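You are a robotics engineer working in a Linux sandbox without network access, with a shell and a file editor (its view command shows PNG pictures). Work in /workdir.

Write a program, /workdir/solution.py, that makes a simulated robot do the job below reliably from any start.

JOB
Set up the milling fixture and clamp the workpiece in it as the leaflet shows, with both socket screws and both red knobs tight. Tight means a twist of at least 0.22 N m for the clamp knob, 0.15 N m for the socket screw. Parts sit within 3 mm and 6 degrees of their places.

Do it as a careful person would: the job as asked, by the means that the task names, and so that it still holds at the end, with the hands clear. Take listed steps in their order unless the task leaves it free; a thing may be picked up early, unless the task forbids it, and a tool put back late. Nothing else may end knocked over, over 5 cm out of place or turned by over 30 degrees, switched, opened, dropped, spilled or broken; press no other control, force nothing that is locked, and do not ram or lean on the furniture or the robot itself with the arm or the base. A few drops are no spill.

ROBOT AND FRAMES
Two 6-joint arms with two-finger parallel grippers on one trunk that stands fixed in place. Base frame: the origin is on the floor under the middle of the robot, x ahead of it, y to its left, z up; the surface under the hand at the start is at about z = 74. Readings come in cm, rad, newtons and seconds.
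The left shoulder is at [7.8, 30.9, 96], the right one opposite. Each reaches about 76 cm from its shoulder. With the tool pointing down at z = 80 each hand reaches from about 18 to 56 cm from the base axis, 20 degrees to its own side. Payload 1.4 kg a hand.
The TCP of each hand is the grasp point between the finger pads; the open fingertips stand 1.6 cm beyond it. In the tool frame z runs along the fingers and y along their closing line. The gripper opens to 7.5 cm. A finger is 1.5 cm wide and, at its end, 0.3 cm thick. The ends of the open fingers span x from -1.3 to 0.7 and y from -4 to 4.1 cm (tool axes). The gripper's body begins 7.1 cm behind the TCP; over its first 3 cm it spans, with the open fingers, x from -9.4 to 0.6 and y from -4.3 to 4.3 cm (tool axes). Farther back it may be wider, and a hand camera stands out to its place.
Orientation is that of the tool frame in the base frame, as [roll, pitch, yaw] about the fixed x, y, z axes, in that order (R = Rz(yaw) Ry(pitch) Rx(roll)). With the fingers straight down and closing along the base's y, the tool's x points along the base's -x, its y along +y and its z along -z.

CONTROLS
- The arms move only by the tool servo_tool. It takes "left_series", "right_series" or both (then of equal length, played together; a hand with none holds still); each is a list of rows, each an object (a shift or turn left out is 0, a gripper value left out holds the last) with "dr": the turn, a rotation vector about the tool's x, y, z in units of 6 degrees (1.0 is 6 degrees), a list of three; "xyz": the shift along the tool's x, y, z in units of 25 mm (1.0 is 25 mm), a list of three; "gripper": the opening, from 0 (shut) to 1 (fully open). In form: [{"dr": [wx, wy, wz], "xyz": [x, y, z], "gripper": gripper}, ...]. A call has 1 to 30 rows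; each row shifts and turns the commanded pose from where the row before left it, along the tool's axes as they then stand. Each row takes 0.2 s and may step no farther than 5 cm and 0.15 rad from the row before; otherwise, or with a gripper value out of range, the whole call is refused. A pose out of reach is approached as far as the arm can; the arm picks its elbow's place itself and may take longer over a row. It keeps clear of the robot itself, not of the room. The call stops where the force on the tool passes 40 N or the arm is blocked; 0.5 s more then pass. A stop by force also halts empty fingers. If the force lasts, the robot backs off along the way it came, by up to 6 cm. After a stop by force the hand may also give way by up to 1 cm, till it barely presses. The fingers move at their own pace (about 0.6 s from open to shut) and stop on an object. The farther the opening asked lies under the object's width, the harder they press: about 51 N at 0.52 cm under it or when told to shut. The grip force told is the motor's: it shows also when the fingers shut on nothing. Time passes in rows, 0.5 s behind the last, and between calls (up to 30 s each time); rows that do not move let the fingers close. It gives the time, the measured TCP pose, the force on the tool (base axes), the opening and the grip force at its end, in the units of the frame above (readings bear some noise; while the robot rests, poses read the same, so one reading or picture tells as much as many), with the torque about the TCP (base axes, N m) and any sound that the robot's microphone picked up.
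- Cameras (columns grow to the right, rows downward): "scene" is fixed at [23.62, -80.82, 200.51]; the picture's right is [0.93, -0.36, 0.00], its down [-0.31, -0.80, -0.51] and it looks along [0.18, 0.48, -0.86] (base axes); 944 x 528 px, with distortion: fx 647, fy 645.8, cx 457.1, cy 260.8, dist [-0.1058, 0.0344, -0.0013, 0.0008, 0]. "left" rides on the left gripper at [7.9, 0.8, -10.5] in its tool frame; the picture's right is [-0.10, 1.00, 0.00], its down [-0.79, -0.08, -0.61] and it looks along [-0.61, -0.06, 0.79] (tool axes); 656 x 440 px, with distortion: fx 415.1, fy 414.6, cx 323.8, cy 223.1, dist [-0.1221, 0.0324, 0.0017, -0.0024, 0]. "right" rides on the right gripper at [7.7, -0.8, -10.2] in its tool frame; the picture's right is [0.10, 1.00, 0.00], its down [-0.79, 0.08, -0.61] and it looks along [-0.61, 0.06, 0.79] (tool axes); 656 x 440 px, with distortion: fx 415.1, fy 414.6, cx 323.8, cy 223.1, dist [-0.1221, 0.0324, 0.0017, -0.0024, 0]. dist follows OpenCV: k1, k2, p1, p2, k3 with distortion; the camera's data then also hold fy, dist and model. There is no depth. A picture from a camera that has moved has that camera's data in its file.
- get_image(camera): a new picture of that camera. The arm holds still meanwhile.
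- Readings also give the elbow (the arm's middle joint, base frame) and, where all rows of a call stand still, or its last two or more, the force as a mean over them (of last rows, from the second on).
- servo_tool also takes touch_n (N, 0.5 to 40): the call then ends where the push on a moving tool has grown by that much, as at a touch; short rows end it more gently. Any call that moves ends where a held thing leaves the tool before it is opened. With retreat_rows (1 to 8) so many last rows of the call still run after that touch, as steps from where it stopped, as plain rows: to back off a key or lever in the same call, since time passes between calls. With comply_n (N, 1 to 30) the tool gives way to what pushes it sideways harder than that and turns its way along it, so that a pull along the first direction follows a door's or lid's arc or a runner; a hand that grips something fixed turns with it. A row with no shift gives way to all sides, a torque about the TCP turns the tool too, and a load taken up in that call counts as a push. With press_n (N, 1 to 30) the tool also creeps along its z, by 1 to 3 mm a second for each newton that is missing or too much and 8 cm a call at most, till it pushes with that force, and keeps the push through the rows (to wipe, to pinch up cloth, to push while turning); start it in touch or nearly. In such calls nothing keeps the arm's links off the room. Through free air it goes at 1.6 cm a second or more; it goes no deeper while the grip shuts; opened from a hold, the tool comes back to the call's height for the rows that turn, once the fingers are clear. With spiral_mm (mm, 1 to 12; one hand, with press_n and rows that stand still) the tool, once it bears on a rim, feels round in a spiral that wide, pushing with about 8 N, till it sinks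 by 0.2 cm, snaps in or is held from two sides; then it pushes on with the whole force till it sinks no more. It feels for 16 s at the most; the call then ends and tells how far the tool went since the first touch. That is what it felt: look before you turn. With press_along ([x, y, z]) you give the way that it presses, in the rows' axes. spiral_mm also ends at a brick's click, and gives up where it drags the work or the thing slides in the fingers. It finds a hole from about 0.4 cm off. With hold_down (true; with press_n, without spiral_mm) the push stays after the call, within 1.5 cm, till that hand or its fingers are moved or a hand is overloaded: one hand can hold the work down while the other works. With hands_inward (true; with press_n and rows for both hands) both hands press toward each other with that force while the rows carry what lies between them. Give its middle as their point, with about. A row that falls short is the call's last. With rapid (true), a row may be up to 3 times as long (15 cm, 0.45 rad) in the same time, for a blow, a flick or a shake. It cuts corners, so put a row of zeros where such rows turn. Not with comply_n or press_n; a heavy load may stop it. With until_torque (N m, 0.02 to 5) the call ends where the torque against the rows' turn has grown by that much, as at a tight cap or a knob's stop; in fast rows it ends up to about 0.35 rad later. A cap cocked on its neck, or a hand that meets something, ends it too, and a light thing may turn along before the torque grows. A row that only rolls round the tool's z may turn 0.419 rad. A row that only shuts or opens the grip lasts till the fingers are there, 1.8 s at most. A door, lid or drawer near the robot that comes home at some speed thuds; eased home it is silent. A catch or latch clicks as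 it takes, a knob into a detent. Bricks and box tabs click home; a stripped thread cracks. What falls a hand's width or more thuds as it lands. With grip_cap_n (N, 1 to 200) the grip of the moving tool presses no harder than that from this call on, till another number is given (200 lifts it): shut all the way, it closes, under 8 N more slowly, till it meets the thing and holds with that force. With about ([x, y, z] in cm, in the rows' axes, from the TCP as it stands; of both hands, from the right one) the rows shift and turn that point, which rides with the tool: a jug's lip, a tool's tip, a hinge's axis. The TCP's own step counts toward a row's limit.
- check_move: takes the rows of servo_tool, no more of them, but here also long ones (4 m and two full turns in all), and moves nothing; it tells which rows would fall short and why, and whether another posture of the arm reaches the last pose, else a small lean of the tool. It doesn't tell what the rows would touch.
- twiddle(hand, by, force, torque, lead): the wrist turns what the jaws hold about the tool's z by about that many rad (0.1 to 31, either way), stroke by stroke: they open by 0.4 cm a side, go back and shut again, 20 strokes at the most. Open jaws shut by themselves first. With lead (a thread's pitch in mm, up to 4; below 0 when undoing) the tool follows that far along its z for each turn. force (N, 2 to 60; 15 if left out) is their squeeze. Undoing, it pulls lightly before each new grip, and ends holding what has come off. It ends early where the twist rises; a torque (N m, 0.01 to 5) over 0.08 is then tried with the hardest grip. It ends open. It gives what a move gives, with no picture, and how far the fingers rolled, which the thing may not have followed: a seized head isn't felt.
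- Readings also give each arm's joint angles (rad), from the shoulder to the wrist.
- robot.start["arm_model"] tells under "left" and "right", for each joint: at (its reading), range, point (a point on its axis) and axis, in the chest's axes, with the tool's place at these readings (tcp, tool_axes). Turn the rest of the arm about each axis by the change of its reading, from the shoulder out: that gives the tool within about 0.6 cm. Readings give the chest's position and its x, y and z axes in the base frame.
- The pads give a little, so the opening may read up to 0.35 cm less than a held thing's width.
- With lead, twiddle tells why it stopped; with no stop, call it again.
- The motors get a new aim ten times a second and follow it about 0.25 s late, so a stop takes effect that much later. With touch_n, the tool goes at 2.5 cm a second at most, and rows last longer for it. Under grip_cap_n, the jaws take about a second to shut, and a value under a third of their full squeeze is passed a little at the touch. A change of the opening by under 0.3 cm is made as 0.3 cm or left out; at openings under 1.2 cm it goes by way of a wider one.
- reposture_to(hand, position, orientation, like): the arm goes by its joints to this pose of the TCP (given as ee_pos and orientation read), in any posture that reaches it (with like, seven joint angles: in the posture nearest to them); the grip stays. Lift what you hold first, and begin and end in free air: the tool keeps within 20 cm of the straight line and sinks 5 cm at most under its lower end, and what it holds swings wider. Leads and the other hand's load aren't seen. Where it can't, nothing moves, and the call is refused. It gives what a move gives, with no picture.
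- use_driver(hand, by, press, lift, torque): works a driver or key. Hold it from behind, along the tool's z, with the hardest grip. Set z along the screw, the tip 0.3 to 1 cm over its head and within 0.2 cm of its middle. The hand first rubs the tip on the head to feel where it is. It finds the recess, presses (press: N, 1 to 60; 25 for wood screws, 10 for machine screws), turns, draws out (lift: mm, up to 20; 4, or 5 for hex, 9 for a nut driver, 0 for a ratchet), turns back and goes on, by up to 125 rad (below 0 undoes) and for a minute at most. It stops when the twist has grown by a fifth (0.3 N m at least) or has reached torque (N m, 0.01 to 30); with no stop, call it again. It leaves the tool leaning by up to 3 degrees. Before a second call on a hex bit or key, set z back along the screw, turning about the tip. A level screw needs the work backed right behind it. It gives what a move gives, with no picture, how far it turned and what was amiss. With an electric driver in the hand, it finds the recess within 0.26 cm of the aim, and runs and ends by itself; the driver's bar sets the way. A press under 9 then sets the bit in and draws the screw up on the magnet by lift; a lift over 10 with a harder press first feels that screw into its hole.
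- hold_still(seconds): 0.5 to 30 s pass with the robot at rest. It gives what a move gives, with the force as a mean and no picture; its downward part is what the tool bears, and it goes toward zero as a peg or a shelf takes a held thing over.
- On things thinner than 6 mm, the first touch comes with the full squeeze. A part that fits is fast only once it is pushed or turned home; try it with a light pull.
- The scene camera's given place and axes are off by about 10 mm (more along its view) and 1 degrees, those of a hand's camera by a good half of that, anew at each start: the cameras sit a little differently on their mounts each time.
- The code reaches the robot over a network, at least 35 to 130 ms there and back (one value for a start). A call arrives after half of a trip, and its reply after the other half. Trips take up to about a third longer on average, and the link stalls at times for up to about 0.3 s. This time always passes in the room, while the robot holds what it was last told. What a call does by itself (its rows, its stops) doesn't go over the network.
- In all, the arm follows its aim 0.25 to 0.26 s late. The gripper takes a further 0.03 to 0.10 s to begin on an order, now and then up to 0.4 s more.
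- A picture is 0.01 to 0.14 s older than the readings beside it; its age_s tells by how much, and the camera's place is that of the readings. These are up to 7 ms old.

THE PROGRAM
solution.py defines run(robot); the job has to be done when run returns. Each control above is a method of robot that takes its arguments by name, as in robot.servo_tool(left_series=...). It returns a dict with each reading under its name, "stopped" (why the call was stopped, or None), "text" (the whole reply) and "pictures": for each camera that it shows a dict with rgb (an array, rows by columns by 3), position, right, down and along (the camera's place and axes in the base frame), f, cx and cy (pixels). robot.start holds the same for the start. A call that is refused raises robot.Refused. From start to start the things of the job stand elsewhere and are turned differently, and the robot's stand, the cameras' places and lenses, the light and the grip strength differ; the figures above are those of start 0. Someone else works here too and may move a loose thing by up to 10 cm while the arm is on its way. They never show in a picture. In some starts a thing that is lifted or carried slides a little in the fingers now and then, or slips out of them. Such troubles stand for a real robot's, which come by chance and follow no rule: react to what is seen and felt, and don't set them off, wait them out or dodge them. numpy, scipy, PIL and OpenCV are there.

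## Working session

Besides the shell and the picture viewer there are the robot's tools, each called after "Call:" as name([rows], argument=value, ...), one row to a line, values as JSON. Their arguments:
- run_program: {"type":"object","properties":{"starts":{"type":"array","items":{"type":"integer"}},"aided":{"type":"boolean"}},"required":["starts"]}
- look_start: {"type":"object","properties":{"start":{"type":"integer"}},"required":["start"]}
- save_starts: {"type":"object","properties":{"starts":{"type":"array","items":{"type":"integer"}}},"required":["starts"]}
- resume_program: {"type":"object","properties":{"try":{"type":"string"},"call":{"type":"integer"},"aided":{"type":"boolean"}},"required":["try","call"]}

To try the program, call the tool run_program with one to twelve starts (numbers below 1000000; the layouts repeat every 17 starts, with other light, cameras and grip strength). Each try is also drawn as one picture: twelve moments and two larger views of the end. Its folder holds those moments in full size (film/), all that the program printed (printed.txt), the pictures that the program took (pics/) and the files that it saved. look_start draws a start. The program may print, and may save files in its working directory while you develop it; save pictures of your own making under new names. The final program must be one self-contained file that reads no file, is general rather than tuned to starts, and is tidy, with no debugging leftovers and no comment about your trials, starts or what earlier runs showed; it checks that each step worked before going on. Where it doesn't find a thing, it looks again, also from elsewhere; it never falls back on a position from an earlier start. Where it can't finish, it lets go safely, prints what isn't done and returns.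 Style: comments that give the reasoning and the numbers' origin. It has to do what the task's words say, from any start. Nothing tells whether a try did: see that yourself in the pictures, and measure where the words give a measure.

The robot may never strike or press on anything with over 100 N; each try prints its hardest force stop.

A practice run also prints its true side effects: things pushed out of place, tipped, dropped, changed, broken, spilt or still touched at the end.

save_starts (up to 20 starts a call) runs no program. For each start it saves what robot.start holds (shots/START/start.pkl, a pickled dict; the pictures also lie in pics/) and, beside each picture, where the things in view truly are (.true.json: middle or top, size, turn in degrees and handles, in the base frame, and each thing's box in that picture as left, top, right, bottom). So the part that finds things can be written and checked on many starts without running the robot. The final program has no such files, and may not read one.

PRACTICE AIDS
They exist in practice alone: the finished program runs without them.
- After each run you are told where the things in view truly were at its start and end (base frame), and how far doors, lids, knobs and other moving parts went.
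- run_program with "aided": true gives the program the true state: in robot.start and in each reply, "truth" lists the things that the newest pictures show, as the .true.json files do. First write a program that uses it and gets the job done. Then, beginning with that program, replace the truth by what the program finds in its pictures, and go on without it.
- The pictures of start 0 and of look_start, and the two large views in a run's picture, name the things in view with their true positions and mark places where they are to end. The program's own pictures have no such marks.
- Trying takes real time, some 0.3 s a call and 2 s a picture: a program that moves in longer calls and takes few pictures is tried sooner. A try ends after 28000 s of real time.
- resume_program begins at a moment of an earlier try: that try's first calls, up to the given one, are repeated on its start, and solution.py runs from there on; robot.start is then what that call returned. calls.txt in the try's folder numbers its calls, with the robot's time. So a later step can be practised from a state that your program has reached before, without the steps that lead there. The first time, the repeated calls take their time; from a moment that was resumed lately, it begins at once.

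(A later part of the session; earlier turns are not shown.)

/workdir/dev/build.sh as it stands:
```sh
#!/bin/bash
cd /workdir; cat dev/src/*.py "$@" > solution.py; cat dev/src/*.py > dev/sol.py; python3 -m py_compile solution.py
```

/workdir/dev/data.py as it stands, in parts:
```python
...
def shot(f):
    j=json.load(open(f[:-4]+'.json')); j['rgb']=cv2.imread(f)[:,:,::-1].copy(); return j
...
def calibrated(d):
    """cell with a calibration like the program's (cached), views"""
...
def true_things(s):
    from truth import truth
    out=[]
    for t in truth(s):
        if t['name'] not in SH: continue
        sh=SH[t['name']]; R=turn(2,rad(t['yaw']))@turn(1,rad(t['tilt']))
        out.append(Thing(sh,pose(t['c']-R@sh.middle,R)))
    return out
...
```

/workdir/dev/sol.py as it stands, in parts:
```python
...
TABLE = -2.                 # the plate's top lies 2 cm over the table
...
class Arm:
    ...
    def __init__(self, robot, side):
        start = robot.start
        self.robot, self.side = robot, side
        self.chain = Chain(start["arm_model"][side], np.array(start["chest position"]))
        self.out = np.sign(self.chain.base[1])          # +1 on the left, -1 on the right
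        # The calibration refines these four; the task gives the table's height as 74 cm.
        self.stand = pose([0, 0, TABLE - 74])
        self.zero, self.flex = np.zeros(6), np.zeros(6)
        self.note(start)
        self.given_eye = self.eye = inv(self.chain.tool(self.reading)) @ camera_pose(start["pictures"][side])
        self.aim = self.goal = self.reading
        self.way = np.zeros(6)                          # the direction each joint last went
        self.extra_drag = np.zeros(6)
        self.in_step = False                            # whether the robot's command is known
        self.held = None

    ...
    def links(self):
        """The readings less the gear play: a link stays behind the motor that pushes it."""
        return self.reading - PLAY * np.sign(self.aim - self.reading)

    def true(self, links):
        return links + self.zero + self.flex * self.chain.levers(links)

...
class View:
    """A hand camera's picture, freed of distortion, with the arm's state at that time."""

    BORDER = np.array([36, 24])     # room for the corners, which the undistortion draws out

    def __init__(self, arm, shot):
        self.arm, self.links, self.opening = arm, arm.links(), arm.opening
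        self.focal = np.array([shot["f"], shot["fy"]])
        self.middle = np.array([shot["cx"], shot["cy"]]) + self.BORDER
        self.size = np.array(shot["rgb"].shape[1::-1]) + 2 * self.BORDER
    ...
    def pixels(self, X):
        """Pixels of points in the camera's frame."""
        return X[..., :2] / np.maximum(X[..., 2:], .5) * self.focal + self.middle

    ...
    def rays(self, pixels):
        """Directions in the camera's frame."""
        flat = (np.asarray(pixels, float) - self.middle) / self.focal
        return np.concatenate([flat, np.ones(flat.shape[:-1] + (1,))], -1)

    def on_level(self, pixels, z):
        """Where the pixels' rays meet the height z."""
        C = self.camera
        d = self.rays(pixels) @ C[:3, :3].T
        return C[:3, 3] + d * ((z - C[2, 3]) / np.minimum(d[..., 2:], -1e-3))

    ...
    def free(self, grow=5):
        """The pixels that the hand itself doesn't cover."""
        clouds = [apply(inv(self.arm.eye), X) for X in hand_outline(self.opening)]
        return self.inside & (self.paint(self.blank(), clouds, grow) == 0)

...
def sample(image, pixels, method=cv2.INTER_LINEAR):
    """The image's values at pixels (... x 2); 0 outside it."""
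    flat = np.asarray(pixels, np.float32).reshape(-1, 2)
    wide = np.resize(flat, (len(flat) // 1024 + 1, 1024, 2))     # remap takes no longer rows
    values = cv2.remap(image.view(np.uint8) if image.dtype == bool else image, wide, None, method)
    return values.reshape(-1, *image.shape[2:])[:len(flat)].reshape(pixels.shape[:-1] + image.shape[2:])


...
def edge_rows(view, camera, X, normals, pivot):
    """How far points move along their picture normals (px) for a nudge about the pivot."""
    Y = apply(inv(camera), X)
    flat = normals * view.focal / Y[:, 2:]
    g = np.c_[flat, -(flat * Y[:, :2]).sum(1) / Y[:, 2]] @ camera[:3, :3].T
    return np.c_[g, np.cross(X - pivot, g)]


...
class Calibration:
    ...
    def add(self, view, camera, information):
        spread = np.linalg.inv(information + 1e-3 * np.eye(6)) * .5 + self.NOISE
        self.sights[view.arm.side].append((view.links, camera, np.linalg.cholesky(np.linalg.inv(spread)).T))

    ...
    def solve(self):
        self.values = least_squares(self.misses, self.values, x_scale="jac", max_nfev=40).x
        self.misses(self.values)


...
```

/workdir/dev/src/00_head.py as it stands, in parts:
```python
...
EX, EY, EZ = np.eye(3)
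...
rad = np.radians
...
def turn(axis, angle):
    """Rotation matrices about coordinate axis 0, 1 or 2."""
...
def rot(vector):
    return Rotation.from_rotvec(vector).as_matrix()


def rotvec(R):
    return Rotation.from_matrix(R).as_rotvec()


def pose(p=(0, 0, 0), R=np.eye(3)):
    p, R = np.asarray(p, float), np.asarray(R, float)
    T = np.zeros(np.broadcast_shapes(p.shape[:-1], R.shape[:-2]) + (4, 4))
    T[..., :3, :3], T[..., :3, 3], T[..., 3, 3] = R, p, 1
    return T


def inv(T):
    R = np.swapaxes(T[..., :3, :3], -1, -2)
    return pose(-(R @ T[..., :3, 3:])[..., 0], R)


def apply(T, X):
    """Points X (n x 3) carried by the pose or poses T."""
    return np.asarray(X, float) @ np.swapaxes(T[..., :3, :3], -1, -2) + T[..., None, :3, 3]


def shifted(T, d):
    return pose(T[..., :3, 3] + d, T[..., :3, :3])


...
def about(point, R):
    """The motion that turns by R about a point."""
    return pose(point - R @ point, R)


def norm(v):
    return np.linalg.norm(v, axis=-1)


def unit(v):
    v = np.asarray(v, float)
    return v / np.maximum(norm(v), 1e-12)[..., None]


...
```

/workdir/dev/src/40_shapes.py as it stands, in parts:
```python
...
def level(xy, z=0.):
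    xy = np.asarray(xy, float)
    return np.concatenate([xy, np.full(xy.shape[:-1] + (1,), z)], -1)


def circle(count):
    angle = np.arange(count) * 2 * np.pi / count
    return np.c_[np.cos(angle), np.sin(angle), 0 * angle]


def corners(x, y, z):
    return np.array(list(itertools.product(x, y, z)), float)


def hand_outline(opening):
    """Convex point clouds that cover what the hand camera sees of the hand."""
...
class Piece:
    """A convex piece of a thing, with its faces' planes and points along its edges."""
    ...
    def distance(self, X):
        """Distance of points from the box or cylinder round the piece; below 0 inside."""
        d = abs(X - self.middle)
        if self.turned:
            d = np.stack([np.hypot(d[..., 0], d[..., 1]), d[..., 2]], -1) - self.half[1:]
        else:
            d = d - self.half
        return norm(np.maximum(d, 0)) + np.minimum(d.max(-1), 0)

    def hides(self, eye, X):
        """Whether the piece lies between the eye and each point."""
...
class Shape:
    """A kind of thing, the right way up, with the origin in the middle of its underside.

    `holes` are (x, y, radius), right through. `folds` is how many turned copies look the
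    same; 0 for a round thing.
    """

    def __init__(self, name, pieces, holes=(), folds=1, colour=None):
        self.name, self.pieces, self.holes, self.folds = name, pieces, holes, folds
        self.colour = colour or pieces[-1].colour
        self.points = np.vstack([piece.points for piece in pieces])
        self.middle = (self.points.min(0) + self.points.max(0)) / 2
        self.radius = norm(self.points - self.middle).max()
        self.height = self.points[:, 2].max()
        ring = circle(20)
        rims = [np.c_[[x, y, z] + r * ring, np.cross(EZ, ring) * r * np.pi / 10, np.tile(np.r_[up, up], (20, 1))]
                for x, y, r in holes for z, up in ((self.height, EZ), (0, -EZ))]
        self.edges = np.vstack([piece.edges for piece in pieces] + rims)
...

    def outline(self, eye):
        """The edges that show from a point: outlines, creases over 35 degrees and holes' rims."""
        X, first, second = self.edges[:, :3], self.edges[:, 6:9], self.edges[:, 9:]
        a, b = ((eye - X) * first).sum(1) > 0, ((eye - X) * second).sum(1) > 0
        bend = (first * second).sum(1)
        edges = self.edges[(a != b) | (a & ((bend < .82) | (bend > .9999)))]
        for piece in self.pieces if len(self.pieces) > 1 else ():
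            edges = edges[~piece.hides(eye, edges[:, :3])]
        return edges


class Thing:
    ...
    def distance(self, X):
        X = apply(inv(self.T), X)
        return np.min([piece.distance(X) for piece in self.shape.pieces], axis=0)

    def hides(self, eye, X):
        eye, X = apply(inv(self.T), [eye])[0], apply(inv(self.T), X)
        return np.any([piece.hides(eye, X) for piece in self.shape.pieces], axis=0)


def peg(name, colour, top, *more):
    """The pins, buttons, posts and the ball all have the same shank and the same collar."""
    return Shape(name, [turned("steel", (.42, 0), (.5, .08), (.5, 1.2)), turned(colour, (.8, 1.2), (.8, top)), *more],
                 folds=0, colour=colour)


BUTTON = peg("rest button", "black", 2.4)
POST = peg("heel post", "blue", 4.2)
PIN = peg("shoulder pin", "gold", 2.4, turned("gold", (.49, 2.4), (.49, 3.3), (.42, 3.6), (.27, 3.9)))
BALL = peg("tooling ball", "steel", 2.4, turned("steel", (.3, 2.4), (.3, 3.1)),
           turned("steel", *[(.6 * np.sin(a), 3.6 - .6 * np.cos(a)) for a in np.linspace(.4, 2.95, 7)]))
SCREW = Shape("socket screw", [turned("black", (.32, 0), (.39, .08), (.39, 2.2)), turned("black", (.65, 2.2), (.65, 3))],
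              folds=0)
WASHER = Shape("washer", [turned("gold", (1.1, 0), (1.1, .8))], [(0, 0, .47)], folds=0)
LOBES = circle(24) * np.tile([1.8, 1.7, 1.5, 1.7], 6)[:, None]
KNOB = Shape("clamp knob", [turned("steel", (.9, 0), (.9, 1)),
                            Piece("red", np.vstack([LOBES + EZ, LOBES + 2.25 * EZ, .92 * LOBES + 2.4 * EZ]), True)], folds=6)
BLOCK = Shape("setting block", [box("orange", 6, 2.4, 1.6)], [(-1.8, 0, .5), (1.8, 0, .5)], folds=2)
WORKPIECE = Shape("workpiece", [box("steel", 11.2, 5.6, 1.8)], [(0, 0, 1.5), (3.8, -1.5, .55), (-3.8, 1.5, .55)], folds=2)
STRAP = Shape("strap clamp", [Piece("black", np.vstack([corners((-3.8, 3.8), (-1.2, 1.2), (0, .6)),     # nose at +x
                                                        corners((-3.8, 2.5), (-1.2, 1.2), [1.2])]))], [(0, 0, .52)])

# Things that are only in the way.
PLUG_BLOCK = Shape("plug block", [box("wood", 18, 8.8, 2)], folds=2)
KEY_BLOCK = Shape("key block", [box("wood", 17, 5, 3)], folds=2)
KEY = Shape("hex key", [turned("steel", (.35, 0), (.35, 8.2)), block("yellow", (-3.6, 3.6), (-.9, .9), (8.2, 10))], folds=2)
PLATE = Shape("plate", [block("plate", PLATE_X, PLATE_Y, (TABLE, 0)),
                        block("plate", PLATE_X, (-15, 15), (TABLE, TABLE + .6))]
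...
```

View /workdir/v/a.png

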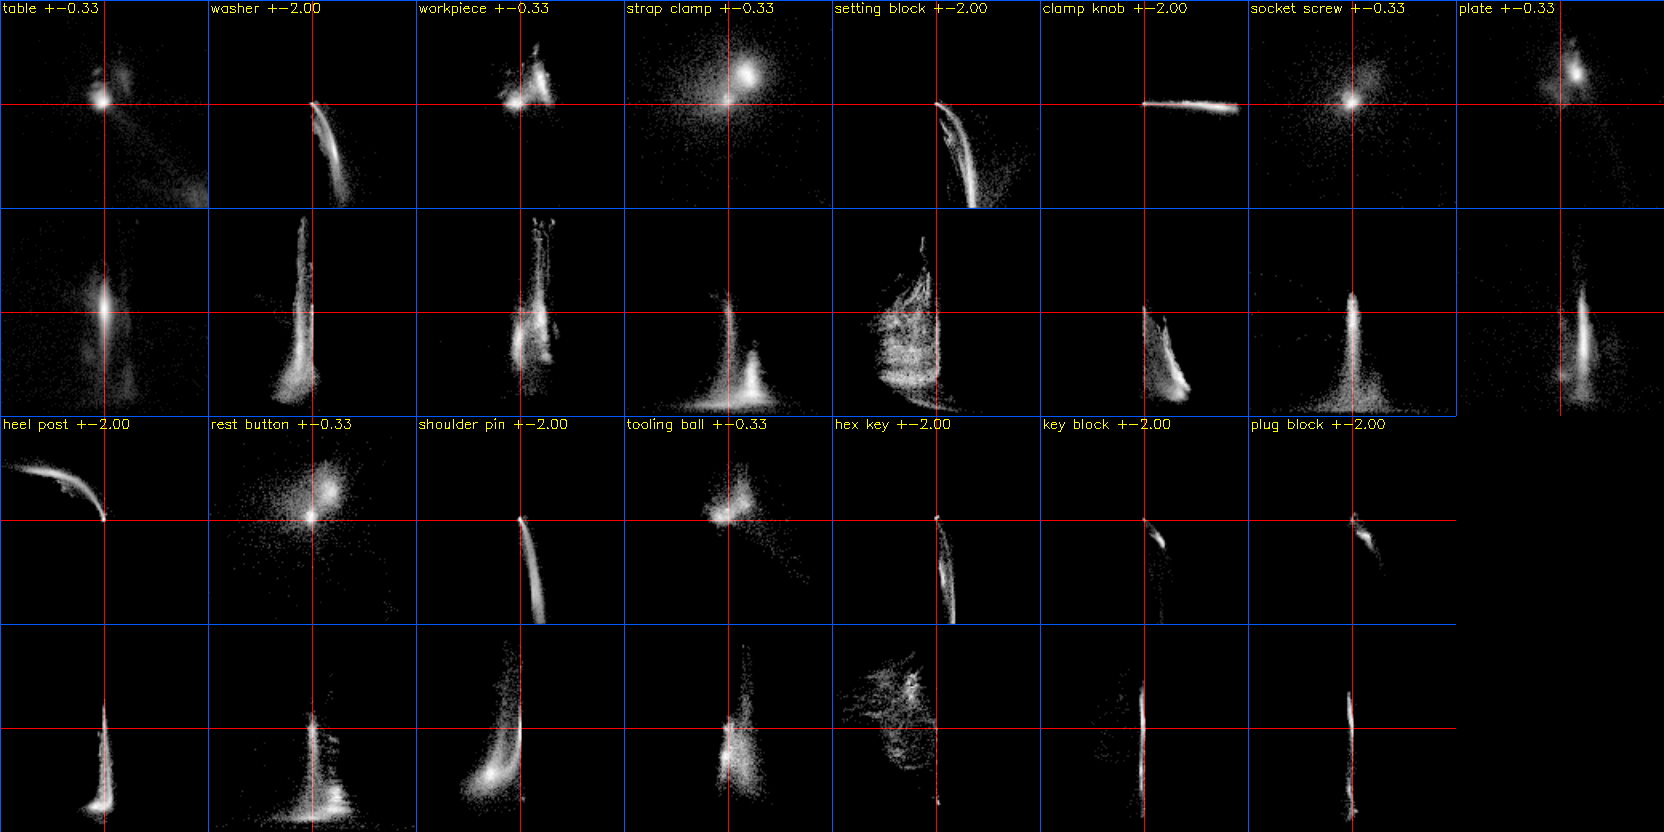

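```bash
cd /workdir && cat > dev/src/30_view.py <<'E'
# --------------------------------------------------------------------------- pictures

def camera_pose(shot):
    axes = np.array([shot["right"], shot["down"], shot["along"]], float).T
    return pose(shot["position"], rot(rotvec(axes)))


class Picture:
    """A pinhole picture. It has `camera`, `focal`, `middle`, `size`, `image` and `open`."""

    def pixels(self, X):
        """Pixels of points in the camera's frame."""
        return X[..., :2] / np.maximum(X[..., 2:], .5) * self.focal + self.middle

    def project(self, X):
        return self.pixels(apply(inv(self.camera), X))

    def rays(self, pixels):
        """Directions in the camera's frame."""
        flat = (np.asarray(pixels, float) - self.middle) / self.focal
        return np.concatenate([flat, np.ones(flat.shape[:-1] + (1,))], -1)

    def on_level(self, pixels, z):
        """Where the pixels' rays meet the height z."""
        C = self.camera
        d = self.rays(pixels) @ C[:3, :3].T
        return C[:3, 3] + d * ((z - C[2, 3]) / np.minimum(d[..., 2:], -1e-3))

    def shows(self, X):
        return sample(self.open, self.project(X), cv2.INTER_NEAREST) > 0

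    def paint(self, clouds, grow=0):
        """A mask of the outlines of convex point clouds, given in the camera's frame."""
        mask = np.zeros(self.size[::-1], np.uint8)
        for X in clouds:
            if X[:, 2].max() > 1:
                hull = cv2.convexHull(np.round(self.pixels(X) * 8).astype(np.int32))
                cv2.fillConvexPoly(mask, hull, 1, shift=3)
                if grow:
                    cv2.polylines(mask, [hull], True, 1, 2 * grow + 1, shift=3)
        return mask

    def covered(self, things, grow=0):
        seen = inv(self.camera)
        return self.paint([apply(seen @ thing.T, piece.points) for thing in things for piece in thing.shape.pieces], grow)


class View(Picture):
    """A hand camera's picture, freed of distortion, with the arm's state at that time."""

    BORDER = np.array([36, 24])     # room for the corners, which the undistortion draws out

    def __init__(self, arm, shot):
        self.arm, self.links, self.opening = arm, arm.links(), arm.opening
        self.mend = np.eye(4)       # what the picture itself shows the calibration to miss here
        self.focal = np.array([shot["f"], shot["fy"]])
        self.middle = np.array([shot["cx"], shot["cy"]]) + self.BORDER
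        self.size = np.array(shot["rgb"].shape[1::-1]) + 2 * self.BORDER
        lens = lambda c: np.array([[shot["f"], 0, c[0]], [0, shot["fy"], c[1]], [0, 0, 1]])
        maps = cv2.initUndistortRectifyMap(lens(self.middle - self.BORDER), np.array(shot["dist"], float),
                                           None, lens(self.middle), tuple(self.size), cv2.CV_32FC1)
        rgb = np.ascontiguousarray(shot["rgb"], np.uint8)
        self.rgb = cv2.remap(rgb, *maps, cv2.INTER_CUBIC, borderMode=cv2.BORDER_REPLICATE)
        self.inside = cv2.remap(np.ones(rgb.shape[:2], np.uint8), *maps, cv2.INTER_NEAREST) > 0

    @property
    def tool(self):
        return self.mend @ self.arm.tool(self.arm.true(self.links))

    @property
    def camera(self):
        return self.tool @ self.arm.eye

    def free(self, grow):
        """The pixels that the hand itself doesn't cover."""
        return self.inside & (self.paint([apply(inv(self.arm.eye), X) for X in hand_outline(self.opening)], grow) == 0)

    @functools.cached_property
    def open(self):
        return self.free(4)

    @functools.cached_property
    def image(self):
        return cv2.GaussianBlur(self.rgb.astype(np.float32), (0, 0), .7)


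class Patch(Picture):
    """A view redrawn on the xy plane of a frame, `half` cm to each side, `step` cm a pixel."""

    def __init__(self, view, frame, half, step):
        self.view, self.frame, self.step = view, frame, step
        camera = view.camera
        eye = apply(inv(frame), [camera[:3, 3]])[0]
        self.camera = pose(camera[:3, 3], frame[:3, :3] * [1, -1, -1])
        self.size = 2 * np.ceil(np.broadcast_to(half, 2) / step).astype(int) + 1
        self.focal, self.middle = eye[2] / step, (self.size - 1) / 2 + eye[:2] * [1, -1] / step
        ends = np.array([[0, 0], [1, 0], [1, 1], [0, 1]], np.float32) * self.size
        seen = self.rays(ends) @ self.camera[:3, :3].T @ camera[:3, :3]
        square = (seen * np.r_[view.focal, 1] + seen[:, 2:] * np.r_[view.middle, 0])
        self.warp = np.linalg.lstsq(np.c_[ends, np.ones(4)], square, rcond=None)[0].T
        self.fine = int(np.clip(step * view.focal[0] / norm(eye) + .5, 1, 5))
        ahead = np.tensordot(self.warp[2, :2], np.meshgrid(*map(np.arange, self.size)), 1) + self.warp[2, 2] > 0
        self.open = (self.redrawn(view.open) > .9) & ahead

    def redrawn(self, image):
        """Drawn finer first and then averaged, so that nothing thin is lost."""
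        k = self.fine
        warp = self.warp @ [[1 / k, 0, .5 / k - .5], [0, 1 / k, .5 / k - .5], [0, 0, 1]]
        fine = cv2.warpPerspective(image.astype(np.float32, copy=False), warp, tuple(self.size * k),
                                   flags=cv2.INTER_LINEAR | cv2.WARP_INVERSE_MAP)
        return cv2.resize(fine, tuple(self.size), interpolation=cv2.INTER_AREA)

    @functools.cached_property
    def image(self):
        return self.redrawn(self.view.image)

    def place(self, column, row):
        return apply(self.frame, [level((np.array([column, row]) - (self.size - 1) / 2) * [1, -1] * self.step)])[0]


def sample(image, pixels, method=cv2.INTER_LINEAR):
    """The image's values at pixels (... x 2); 0 outside it."""
    flat = np.asarray(pixels, np.float32).reshape(-1, 2)
    wide = np.resize(flat, (len(flat) // 1024 + 1, 1024, 2))     # remap takes no longer rows
    values = cv2.remap(image.view(np.uint8) if image.dtype == bool else image, wide, None, method)
    return values.reshape(-1, *image.shape[2:])[:len(flat)].reshape(pixels.shape[:-1] + image.shape[2:])


def coloured(image, table, colour):
    """The pixels of a colour. Judged against the table's, which takes out light and cast.

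    The bounds lie between the clusters that the things form in log(R/G) and log(B/G).
    """
    shade = image / table + .03
    red, blue, light = np.log(shade[..., 0] / shade[..., 1]), np.log(shade[..., 2] / shade[..., 1]), shade.mean(-1)
    grey = (abs(red) < .3) & (abs(blue) < .3)
    return {"red": (red > .45) & (blue > -.35),
            "blue": (blue > .35) & (red < -.15),
            "yellow": (blue < -.62) & (red > .05),
            "wood": (blue > -.7) & (blue < -.17) & (red > .14) & (red < .6),
            "black": grey & (light < np.where(red + blue > .08, .7, .45)),
            "steel": grey & (red + blue > .07) & (light > .35),
            "table": (abs(red) < .04) & (abs(blue) < .05) & (light > .45)}[colour]


def find_edges(image, pixels, normals, contrast, reach):
    """Search along each normal for a clear step nearby; gives its offset (px) and its height.

    `contrast` weighs the channels of a step outward; where it is zero any step counts.
    """
    offsets = np.arange(-reach - 1, reach + 1.01, .5)
    along = normals[:, None, ::-1] * [1, -1]
    across = pixels[:, None] + offsets[:, None] * normals[:, None]
    profile = sum(sample(image, across + k * along) for k in (-1, 0, 1)) / 3
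    slope = profile[:, 2:] - profile[:, :-2]
    step = np.where(contrast.any(1)[:, None], (slope * contrast[:, None]).sum(2), norm(slope))
    a, b, c = step[:, :-2], step[:, 1:-1], step[:, 2:]
    peaks = np.where((b >= a) & (b >= c) & (b > 0), b, 0)
    row, best = np.arange(len(step)), (peaks / (peaks + 25) * np.exp(-(offsets[2:-2] / reach) ** 2)).argmax(1)
    a, b, c = a[row, best], b[row, best], c[row, best]
    return offsets[best + 2] + .5 * np.clip(.5 * (a - c) / np.minimum(a - 2 * b + c, -1e-6), -1, 1), peaks[row, best]


def edge_rows(view, camera, X, normals, pivot):
    """How far points move along their picture normals (px) for a nudge about the pivot."""
    Y = apply(inv(camera), X)
    flat = normals * view.focal / Y[:, 2:]
    g = np.c_[flat, -(flat * Y[:, :2]).sum(1) / Y[:, 2]] @ camera[:3, :3].T
    return np.c_[g, np.cross(X - pivot, g)]


E
python3 - <<'E'
s=open('dev/src/40_shapes.py').read()
s=s.replace('"gold"','"yellow"').replace('"orange"','"yellow"')
s=s.replace('''    same; 0 for a round thing.
    """

    def __init__(self, name, pieces, holes=(), folds=1, colour=None):
        self.name, self.pieces, self.holes, self.folds = name, pieces, holes, folds
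''','''    same; 0 for a round thing. `rests` are the (roll, pitch) in degrees at which it can lie.
    """

    def __init__(self, name, pieces, holes=(), folds=1, rests=(), colour=None):
        self.name, self.pieces, self.holes, self.folds = name, pieces, holes, folds
        self.rests = [turn(1, rad(pitch)) @ turn(0, rad(roll)) for roll, pitch in ((0, 0), *rests)]
''')
s=s.replace('''    def outline(self, eye):''','''    def resting(self, R, place):
        """The pose with the axes R whose middle is over `place` and whose lowest point is at its height."""
        T = pose(place - R @ self.middle, R)
        return shifted(T, EZ * (place[2] - apply(T, self.points)[:, 2].min()))

    def attitudes(self, step=10):
        """The different ways it can lie, every so many degrees."""
        for rest in self.rests:
            span = 360 if abs(rest[2, 2]) < .99 else 360 / self.folds if self.folds else 1
            yield from turn(2, rad(np.arange(0, span, step))) @ rest

    def outline(self, eye):''')
s=s.replace('''def peg(name, colour, top, *more):''','''def peg(name, colour, top, *more):''').replace('''                 folds=0, colour=colour)''','''                 folds=0, rests=[(0, 90)] + [(0, 180)] * (not more), colour=colour)''')
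s=s.replace('''              folds=0)
WASHER''','''              folds=0, rests=[(0, 81), (0, 180)])
WASHER''')
s=s.replace('.92 * LOBES + 2.4 * EZ]), True)], folds=6)','.92 * LOBES + 2.4 * EZ]), True)],\n             folds=6, rests=[(0, 180), (90, 0)])')
s=s.replace("[(-1.8, 0, .5), (1.8, 0, .5)], folds=2)","[(-1.8, 0, .5), (1.8, 0, .5)], folds=2, rests=[(90, 0)])")
s=s.replace("[1.2])]))], [(0, 0, .52)])","[1.2])]))],\n              [(0, 0, .52)], rests=[(180, 0), (90, 0), (-90, 0)])")
open('dev/src/40_shapes.py','w').write(s)
E
cat > dev/src/55_fit.py <<'E'
# --------------------------------------------------------------------------- fitting a shape to pictures

def shown_edges(picture, thing, others=()):
    """The thing's edges that a picture should show: points, pixels, normals and lengths (px)."""
    camera = picture.camera
    edges = thing.shape.outline(apply(inv(thing.T), [camera[:3, 3]])[0])
    X, seen = apply(thing.T, edges[:, :3]), inv(camera) @ thing.T
    at = picture.pixels(apply(seen, edges[:, :3]))
    step = picture.pixels(apply(seen, edges[:, :3] + edges[:, 3:6])) - at
    shown = sample(picture.open, at, cv2.INTER_NEAREST) > 0
    for other in others:
        shown &= ~other.hides(camera[:3, 3], X)
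    return X[shown], at[shown], unit(step[shown])[:, ::-1] * [-1, 1], norm(step[shown])


def in_front(picture, thing, others):
    """Those of the other things that may hide some of a thing."""
    sight = np.linspace(thing.middle, picture.camera[:3, 3], 25)
    return [other for other in others if other is not thing and other.distance(sight).min() < thing.shape.radius + .5]


def features(patch, colour):
    """Three layers: the edges' doubled direction, where they are clear, and the colour's mask."""
    image = cv2.GaussianBlur(patch.image, (0, 0), .7)
    dx, dy = (cv2.Sobel(image, cv2.CV_32F, *order, scale=1 / 8) for order in ((1, 0), (0, 1)))
    xx, yy, xy = (dx * dx).sum(2), (dy * dy).sum(2), (dx * dy).sum(2)
    strength = xx + yy + (.045 * patch.view.arm.table.mean()) ** 2
    inner = cv2.erode(patch.open.view(np.uint8), np.ones((3, 3), np.uint8))
    mask = coloured(patch.image, patch.view.arm.table, colour) * 2. - 1
    return (np.dstack([(xx - yy) / strength, 2 * xy / strength, mask]) * inner[..., None]).astype(np.float32)


def likeness(patch, layers, thing, reach, others=()):
    """How well the picture fits the thing (1 at best), for each shift of up to `reach` pixels."""
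    _, at, normals, length = shown_edges(patch, thing, others)
    template = np.zeros_like(layers)
    column, row = np.round(at).astype(int).T
    doubled = np.c_[normals[:, 0] ** 2 - normals[:, 1] ** 2, 2 * normals[:, 0] * normals[:, 1]]
    np.add.at(template[..., :2], (row, column), doubled * length[:, None] * .5 / (length.sum() + 10))
    seen = inv(patch.camera) @ thing.T
    own = patch.paint([apply(seen, piece.points) for piece in thing.shape.pieces if piece.colour == thing.shape.colour])
    whole = patch.covered([thing])
    around = cv2.dilate(own, np.ones((7, 7), np.uint8)) > cv2.dilate(own, np.ones((3, 3), np.uint8))
    inside = own > patch.paint([apply(seen, [x, y, thing.shape.height] + r * circle(12)) for x, y, r in thing.shape.holes])
    clear = patch.covered(others) == 0
    for mask, sign in ((inside & clear, 1), (around & clear & (whole == 0), -1)):
        template[..., 2] += mask * (sign * .25 / (mask.sum() + 5))
    return cv2.matchTemplate(layers, np.ascontiguousarray(template[reach:-reach, reach:-reach]), cv2.TM_CCORR)


def best_match(views, shape, poses, reach, others=(), slop=.25):
    """Which of the poses, shifted level by up to `reach` cm, fits the views best.

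    The poses share their middle, but for its height. The views may disagree by `slop` cm.
    Gives the score and the thing.
    """
    step = shape.radius / 16
    things = [Thing(shape, T) for T in poses]
    frame = pose(np.mean([thing.middle for thing in things], 0))
    pixels, spread = int(reach / step) + 1, np.ones((2 * int(slop / step + .5) + 1,) * 2, np.uint8)
    scores = 0
    for view in views:
        steepness = max(unit(view.camera[:3, 3] - frame[:3, 3])[2], .5)
        patch = Patch(view, frame, reach + 1.3 * shape.radius / steepness, step)
        layers, hiding = features(patch, shape.colour), in_front(view, things[0], others)
        maps = [likeness(patch, layers, thing, pixels, hiding) for thing in things]
        scores = scores + np.array([.9 * cv2.dilate(found, spread) + .1 * cv2.GaussianBlur(found, (0, 0), 2) for found in maps])
    which, row, column = np.unravel_index(scores.argmax(), scores.shape)
    shift = np.array([column - pixels, pixels - row, 0]) * step
    return scores.max() / len(views), Thing(shape, shifted(poses[which], shift))


def fit_edges(picture, thing, freedom, reaches, others=()):
    """Move a thing until its edges lie on those in a picture.

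    The columns of `freedom` (6 x n) are the nudges about its middle that it is likely to need.
    Gives what the picture tells of its pose (information matrix) and the share of edges that agree.
    """
    start, pivot, amounts = thing.T, thing.middle, np.zeros(freedom.shape[1])
    camera = picture.camera
    for reach in reaches:
        X, at, normals, length = shown_edges(picture, thing, others)
        if len(X) < 8:
            return np.zeros((6, 6)), 0
        offset, height = find_edges(picture.image, at, normals, np.zeros((len(X), 3)), reach)
        weight = np.minimum(length / 6, 1) * np.clip(height / 10 - .4, 0, 1) / (1 + (offset * 2 / reach) ** 2) ** 2 * 9 / reach ** 2
        rows = edge_rows(picture, camera, X, normals, thing.middle)
        J = rows @ freedom
        amounts = amounts + np.linalg.solve(J.T * weight @ J + np.eye(len(amounts)), J.T @ (weight * offset) - amounts)
        nudge = freedom @ amounts
        thing.T = shifted(about(pivot, rot(nudge[3:])) @ start, nudge[:3])
    return rows.T * weight @ rows, length @ ((abs(offset) < .9) & (height > 7)) / length.sum()


E
cat > dev/src/60_find.py <<'E'
# --------------------------------------------------------------------------- finding things on the table

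TABLE_MIDDLE, TABLE_HALF = np.array([8., 0]), np.array([27.5, 68])      # the part of it that the arms reach
EXPECTED = {PLUG_BLOCK: 1, KEY_BLOCK: 1, KEY: 1, KNOB: 2, POST: 2, BLOCK: 1, PIN: 2, WASHER: 2,
            STRAP: 2, BUTTON: 2, SCREW: 2, WORKPIECE: 1, BALL: 1}


def table_colour(views):
    """The commonest colour where the table must be, beside the plate."""
    spots = corners(np.arange(-15, 20, 1.), np.r_[-60:-18, 18:60], [TABLE])
    return np.median(np.vstack([sample(view.image, view.project(spots[view.shows(spots)])) for view in views]), axis=0)


def find_leaflet(views):
    """The leaflet's foot is a straight line with bare table before it and none behind."""
    frame = pose([32, 0, TABLE])
    patches = [Patch(view, frame, (24, 55), .5) for view in views]
    seen = sum(patch.open for patch in patches)
    bare = sum(patch.open & coloured(patch.image, patch.view.arm.table, "table") for patch in patches)
    table = np.where(seen > 0, np.where(bare > .3 * seen, 1, -1), 0).astype(np.float32)
    behind, before = corners((.5, 2, 4, 6), np.arange(-20, 21), [0]), corners((-.7, -1.5, -3), np.arange(-20, 21), [0])
    beside = corners((0, 1, 2, 3), (-24, -23, -22, 22, 23, 24), [0])
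    T = pose(corners(np.arange(16, 44, .5), np.arange(-24, 25, 1.5), [TABLE])[:, None], turn(2, rad(np.arange(-40, 41, 2))))
    value = lambda X: sample(table, (apply(T, X) - frame[:3, 3])[..., :2] * [2, -2] + (patches[0].size - 1) / 2).sum(-1)
    score = value(before) + value(beside) - value(behind)
    return Thing(LEAFLET, T[np.unravel_index(score.argmax(), score.shape)])


def candidates(views, colour, known, middle, half, heights):
    """Places where most views show the colour and no known thing accounts for it; largest first."""
    loose = [(coloured(view.image, view.arm.table, colour) & view.open, view.covered(known, 4) == 0) for view in views]
    loose = [(cv2.dilate(cv2.morphologyEx((mask & clear).view(np.uint8), cv2.MORPH_OPEN, np.ones((3, 3), np.uint8)),
                         np.ones((5, 5), np.uint8)), clear) for mask, clear in loose]
    found = []
    for z in heights:
        votes = voters = 0
        for view, (mask, clear) in zip(views, loose):
            patch = Patch(view, pose(level(middle, z)), half, .25)
            patch.fine = 1
            weight = patch.open * patch.redrawn(clear) / norm(view.camera[:3, 3] - patch.on_level(
                np.dstack(np.meshgrid(*map(np.arange, patch.size))), z)) ** 2
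            votes, voters = votes + weight * patch.redrawn(mask), voters + weight
        _, _, stats, middles = cv2.connectedComponentsWithStats((votes > .6 * voters + 1e-4).view(np.uint8))
        found += [(area / 16, patch.place(*at)) for area, at in zip(stats[1:, 4], middles[1:]) if area > 5]
    kept = []
    for area, place in sorted(found, key=lambda x: -x[0]):
        if all(norm((place - other)[:2]) > 1 + .4 * np.sqrt(size) for size, other in kept):
            kept.append((area, place))
    return kept


def best_views(views, place, radius, known, count=3):
    """The nearest views that show all round a place."""
    X = place + np.vstack([radius * circle(8), radius / 2 * circle(4), [[0, 0, 0], EZ]])
    rated = []
    for view in views:
        eye = view.camera[:3, 3]
        shown = view.shows(X)
        if shown.mean() > .4 and unit(eye - place)[2] > .4:
            for thing in known:
                shown &= ~thing.hides(eye, X) | (thing.distance(X) < 0)
            rated.append((shown.mean() ** 4 / norm(eye - place), view))
    rated.sort(key=lambda x: -x[0])
    return [view for rating, view in rated[:count] if rating > .3 * rated[0][0]]


def support(place, known):
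    """The heights at which something over a place may rest."""
    heights = {TABLE}
    for thing in known:
        for piece in thing.shape.pieces:
            if not piece.turned and thing.T[2, 2] > .99 and thing.shape is not LEAFLET:
                top = thing.T[2, 3] + piece.points[:, 2].max()
                if piece.distance(apply(inv(thing.T), [np.r_[place[:2], top - .1]]))[0] < .9:
                    heights.add(round(top, 1))
    return sorted(heights)


def identify(views, shapes, place, area, known):
    """The best fit of each shape that could be what is seen at a place; the best one first."""
    fits = []
    for shape in shapes:
        own = best_views(views, place, shape.radius * .8, known)
        if own and .025 < area / shape.radius ** 2 < 8:
            heights = [TABLE + .5] if shape is KEY else support(place, known) if shape.radius < 6 else [TABLE]
            poses = [shape.resting(R, level(place[:2], z)) for R in shape.attitudes() for z in heights]
            fits.append(best_match(own, shape, poses, .6 + .5 * shape.radius, known))
    return sorted(fits, key=lambda fit: -fit[0])


def survey(views, known):
    """All the things in the views; the large and the bright are taken first, and explain their pixels."""
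    known, found = list(known), []
    for colour in ("wood", "red", "blue", "yellow", "black", "steel"):
        shapes = [shape for shape in EXPECTED if shape.colour == colour]
        heights = (TABLE + .6, TABLE + 1.9, TABLE + 3) + (TABLE + 9.6,) * (colour == "yellow")
        for area, place in candidates(views, colour, known, TABLE_MIDDLE, TABLE_HALF, heights):
            if all(thing.distance(place[None])[0] > .2 for _, thing in found):
                fits = identify(views, [shape for shape in shapes if (shape is KEY) == (place[2] > 5)], place, area, known)
                DEBUG.append((colour, area, place, fits))
                if fits and fits[0][0] > .4:
                    found.append(fits[0])
                    known.append(fits[0][1])
    return found
DEBUG=[]

E
cat >> dev/src/40_shapes.py <<'E'
E
python3 - <<'E'
s=open('/workdir/dev/src/40_shapes.py').read()
s=s.replace('PLATE = Shape("plate"','''LEAFLET = Shape("leaflet", [Piece("paper", np.vstack([corners((0, 20), (-21.5, 21.5), [0]),     # from its foot
                                                      corners((12, 14), (-21.5, 21.5), [27])]))])
PLATE = Shape("plate"''')
s=s.replace('''        d = abs(X - self.middle)
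        if self.turned:''','''        if self.colour == "paper":
            return (X @ self.planes[:, :3].T + self.planes[:, 3]).max(-1)
        d = abs(X - self.middle)
        if self.turned:''')
open('/workdir/dev/src/40_shapes.py','w').write(s)
s=open('/workdir/dev/src/75_cell.py').read()
open('/workdir/dev/src/75_cell.py','w').write(s)
E
dev/build.sh; cat > dev/t2.py <<'E'
from data import *
import time
def overview(d):
    c,views=calibrated(d); out=[]
    for arm in c.arms:
        own=[v for v in views if v.arm is arm][:14]
        if len(c.calibration.sights[arm.side])<2: continue
        arm.table=table_colour(own); out+=own
    return c,out
if __name__=='__main__':
  for a in sys.argv[1:]:
    d=glob.glob(f'runs/{a}')[0]; s=int(d.split('start')[1]); c,views=overview(d); t0=time.time()
    L=find_leaflet(views); print(d,'leaflet',L.T[:3,3],np.degrees(np.arctan2(L.T[1,0],L.T[0,0])),time.time()-t0)
    sol.DEBUG.clear(); found=survey(views,[c.plate,L]); print('time',time.time()-t0)
    T=true_things(s)
    for colour,area,place,fits in sol.DEBUG:
        m=fits[0][1].middle if fits else place
        t=min(T,key=lambda t:norm(t.middle-m)); near=norm(t.middle-m)<2
        if fits and (fits[0][0]>.25) or near: print(f'{colour:6} {area:5.1f}',place,[(f.shape.name[-6:],round(float(x),2),int(np.degrees(np.arccos(f.T[2,2])))) for x,f in fits],*((t.shape.name,m-t.middle) if near else ()))
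    print('n',len(sol.DEBUG),'missing',[(t.shape.name,t.middle) for t in T if not any(f.shape is t.shape and norm(f.middle-t.middle)<1.5 for _,f in found)])
E
python3 dev/t2.py 014_start9
```

```text
runs/014_start9 leaflet [30.   7.5 -2. ] -16.0 1.4053432941436768
time 37.490222215652466
wood   171.9 [-6.78 29.49 -1.4 ] [(' block', 0.61, 0), (' block', 0.41, 0)] plug block [-0.91  0.12  0.  ]
wood   126.2 [ 10.82 -33.24  -0.1 ] [(' block', 0.71, 0), (' block', 0.41, 0)] key block [-0.18  0.06  0.  ]
red     13.2 [ -9.42 -11.67  -0.1 ] [('p knob', 0.77, 0)] clamp knob [-0.32 -0.07  0.  ]
red     12.2 [-15.38 -50.2   -0.1 ] [('p knob', 0.79, 0)] clamp knob [-0.28  0.23  0.  ]
blue     4.3 [-16.81  30.19   1.  ] [('l post', 0.75, 0)] heel post [-0.61 -0.21  0.  ]
blue     3.8 [-15.02  23.84   1.  ] [('l post', 0.75, 0)] heel post [-0.28 -0.02  0.  ]
yellow  21.9 [  9.16 -37.9    7.6 ] [('ex key', 0.62, 0)] hex key [-0.53  0.49  0.  ]
yellow  16.6 [  0.3 -20.3  -1.4] [(' block', 0.64, 0), ('er pin', 0.31, 90)] setting block [-0.2   0.01  0.  ]
yellow   5.2 [ 17.01 -11.84  -1.4 ] [('washer', 0.68, 0), ('er pin', 0.38, 0), (' block', 0.16, 0)] washer [-0.19  0.03  0.  ]
yellow   4.2 [ -2.58 -32.63  -1.4 ] [('washer', 0.62, 0), ('er pin', 0.35, 0), (' block', 0.14, 0)] washer [-0.38  0.04  0.  ]
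yellow   3.1 [ 3.85 21.9  -0.1 ] [('er pin', 0.63, 0), ('washer', 0.35, 0), (' block', 0.2, 90)] shoulder pin [-0.35 -0.2   0.05]
yellow   2.9 [10.23  9.81 -1.4 ] [('er pin', 0.56, 0), (' block', 0.33, 90), ('washer', 0.26, 0)] shoulder pin [-0.37  0.11  0.05]
yellow   2.7 [  8.06 -30.9   -0.1 ] [(' block', 0.25, 90), ('er pin', 0.13, 90), ('washer', 0.08, 0)]
yellow   0.8 [ 15.13 -12.71   1.  ] [('er pin', 0.43, 90), ('washer', 0.27, 0), (' block', 0.17, 0)] washer [-0.44 -0.04  0.4 ]
black   36.6 [27.47 66.74  1.  ] [(' clamp', 0.32, 90)]
black   27.7 [-13.82   6.45  -1.4 ] [(' clamp', 0.74, 0)] strap clamp [-0.27 -0.15  0.  ]
black   24.1 [ -9.2  -20.51  -1.4 ] [(' clamp', 0.75, 0)] strap clamp [-0.4  -0.01  0.  ]
black   14.0 [13.1  67.59  1.  ] [(' clamp', 0.29, 180), ('button', 0.23, 90), (' screw', 0.22, 81)]
black    5.5 [ 17.07 -67.48   1.  ] [(' clamp', 0.25, 90), (' screw', 0.14, 81), ('button', 0.13, 90)]
black    5.3 [15.7  67.82 -0.1 ] [(' clamp', 0.31, 180), ('button', 0.28, 90), (' screw', 0.27, 81)]
black    4.8 [12.94 -4.04 -1.4 ] [(' screw', 0.7, 81), ('button', 0.5, 90), (' clamp', 0.17, 180)] socket screw [-0.05 -0.24  0.11]
black    4.6 [  3.7  -53.27  -1.4 ] [(' screw', 0.7, 81), ('button', 0.47, 90), (' clamp', 0.17, 90)] socket screw [-0.2   0.13  0.11]
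black    4.1 [-15.2   -0.06  -0.1 ] [('button', 0.7, 0), (' screw', 0.51, 0), (' clamp', 0.21, 90)] rest button [-0.22 -0.16  0.  ]
black    3.8 [-7.62 15.66 -0.1 ] [('button', 0.73, 0), (' screw', 0.62, 0), (' clamp', 0.28, 90)] rest button [-0.31 -0.04  0.  ]
black    2.4 [34.87 66.85 -0.1 ] [(' screw', 0.29, 81), (' clamp', 0.27, 90), ('button', 0.25, 90)]
black    0.4 [-16.36  33.93   1.  ] [('button', 0.2, 0), (' screw', 0.2, 0), (' clamp', 0.18, 90)] tooling ball [-0.57 -0.29 -0.9 ]
black    0.4 [31.92 67.62 -1.4 ] [(' screw', 0.28, 81), ('button', 0.23, 90)]
steel   63.8 [14.39 20.41 -0.1 ] [('kpiece', 0.6, 0)] workpiece [-0.61 -0.19  0.  ]
steel    8.8 [15.18 67.62  1.  ] [('kpiece', 0.37, 0), ('g ball', 0.23, 90)]
steel    3.7 [34.53 66.56  1.  ] [('g ball', 0.26, 0), ('kpiece', 0.19, 0)]
steel    3.2 [-16.25  34.21   1.  ] [('g ball', 0.39, 0), ('kpiece', 0.13, 0)] tooling ball [-0.68 -0.19 -0.01]
steel    2.1 [29.96 16.86  1.  ] [('kpiece', 0.29, 0), ('g ball', 0.21, 0)]
steel    0.6 [22.11 67.97 -1.4 ] [('g ball', 0.26, 90)]
n 49 missing [('tooling ball', array([-15.7,  34.4,   0.1]))]
```

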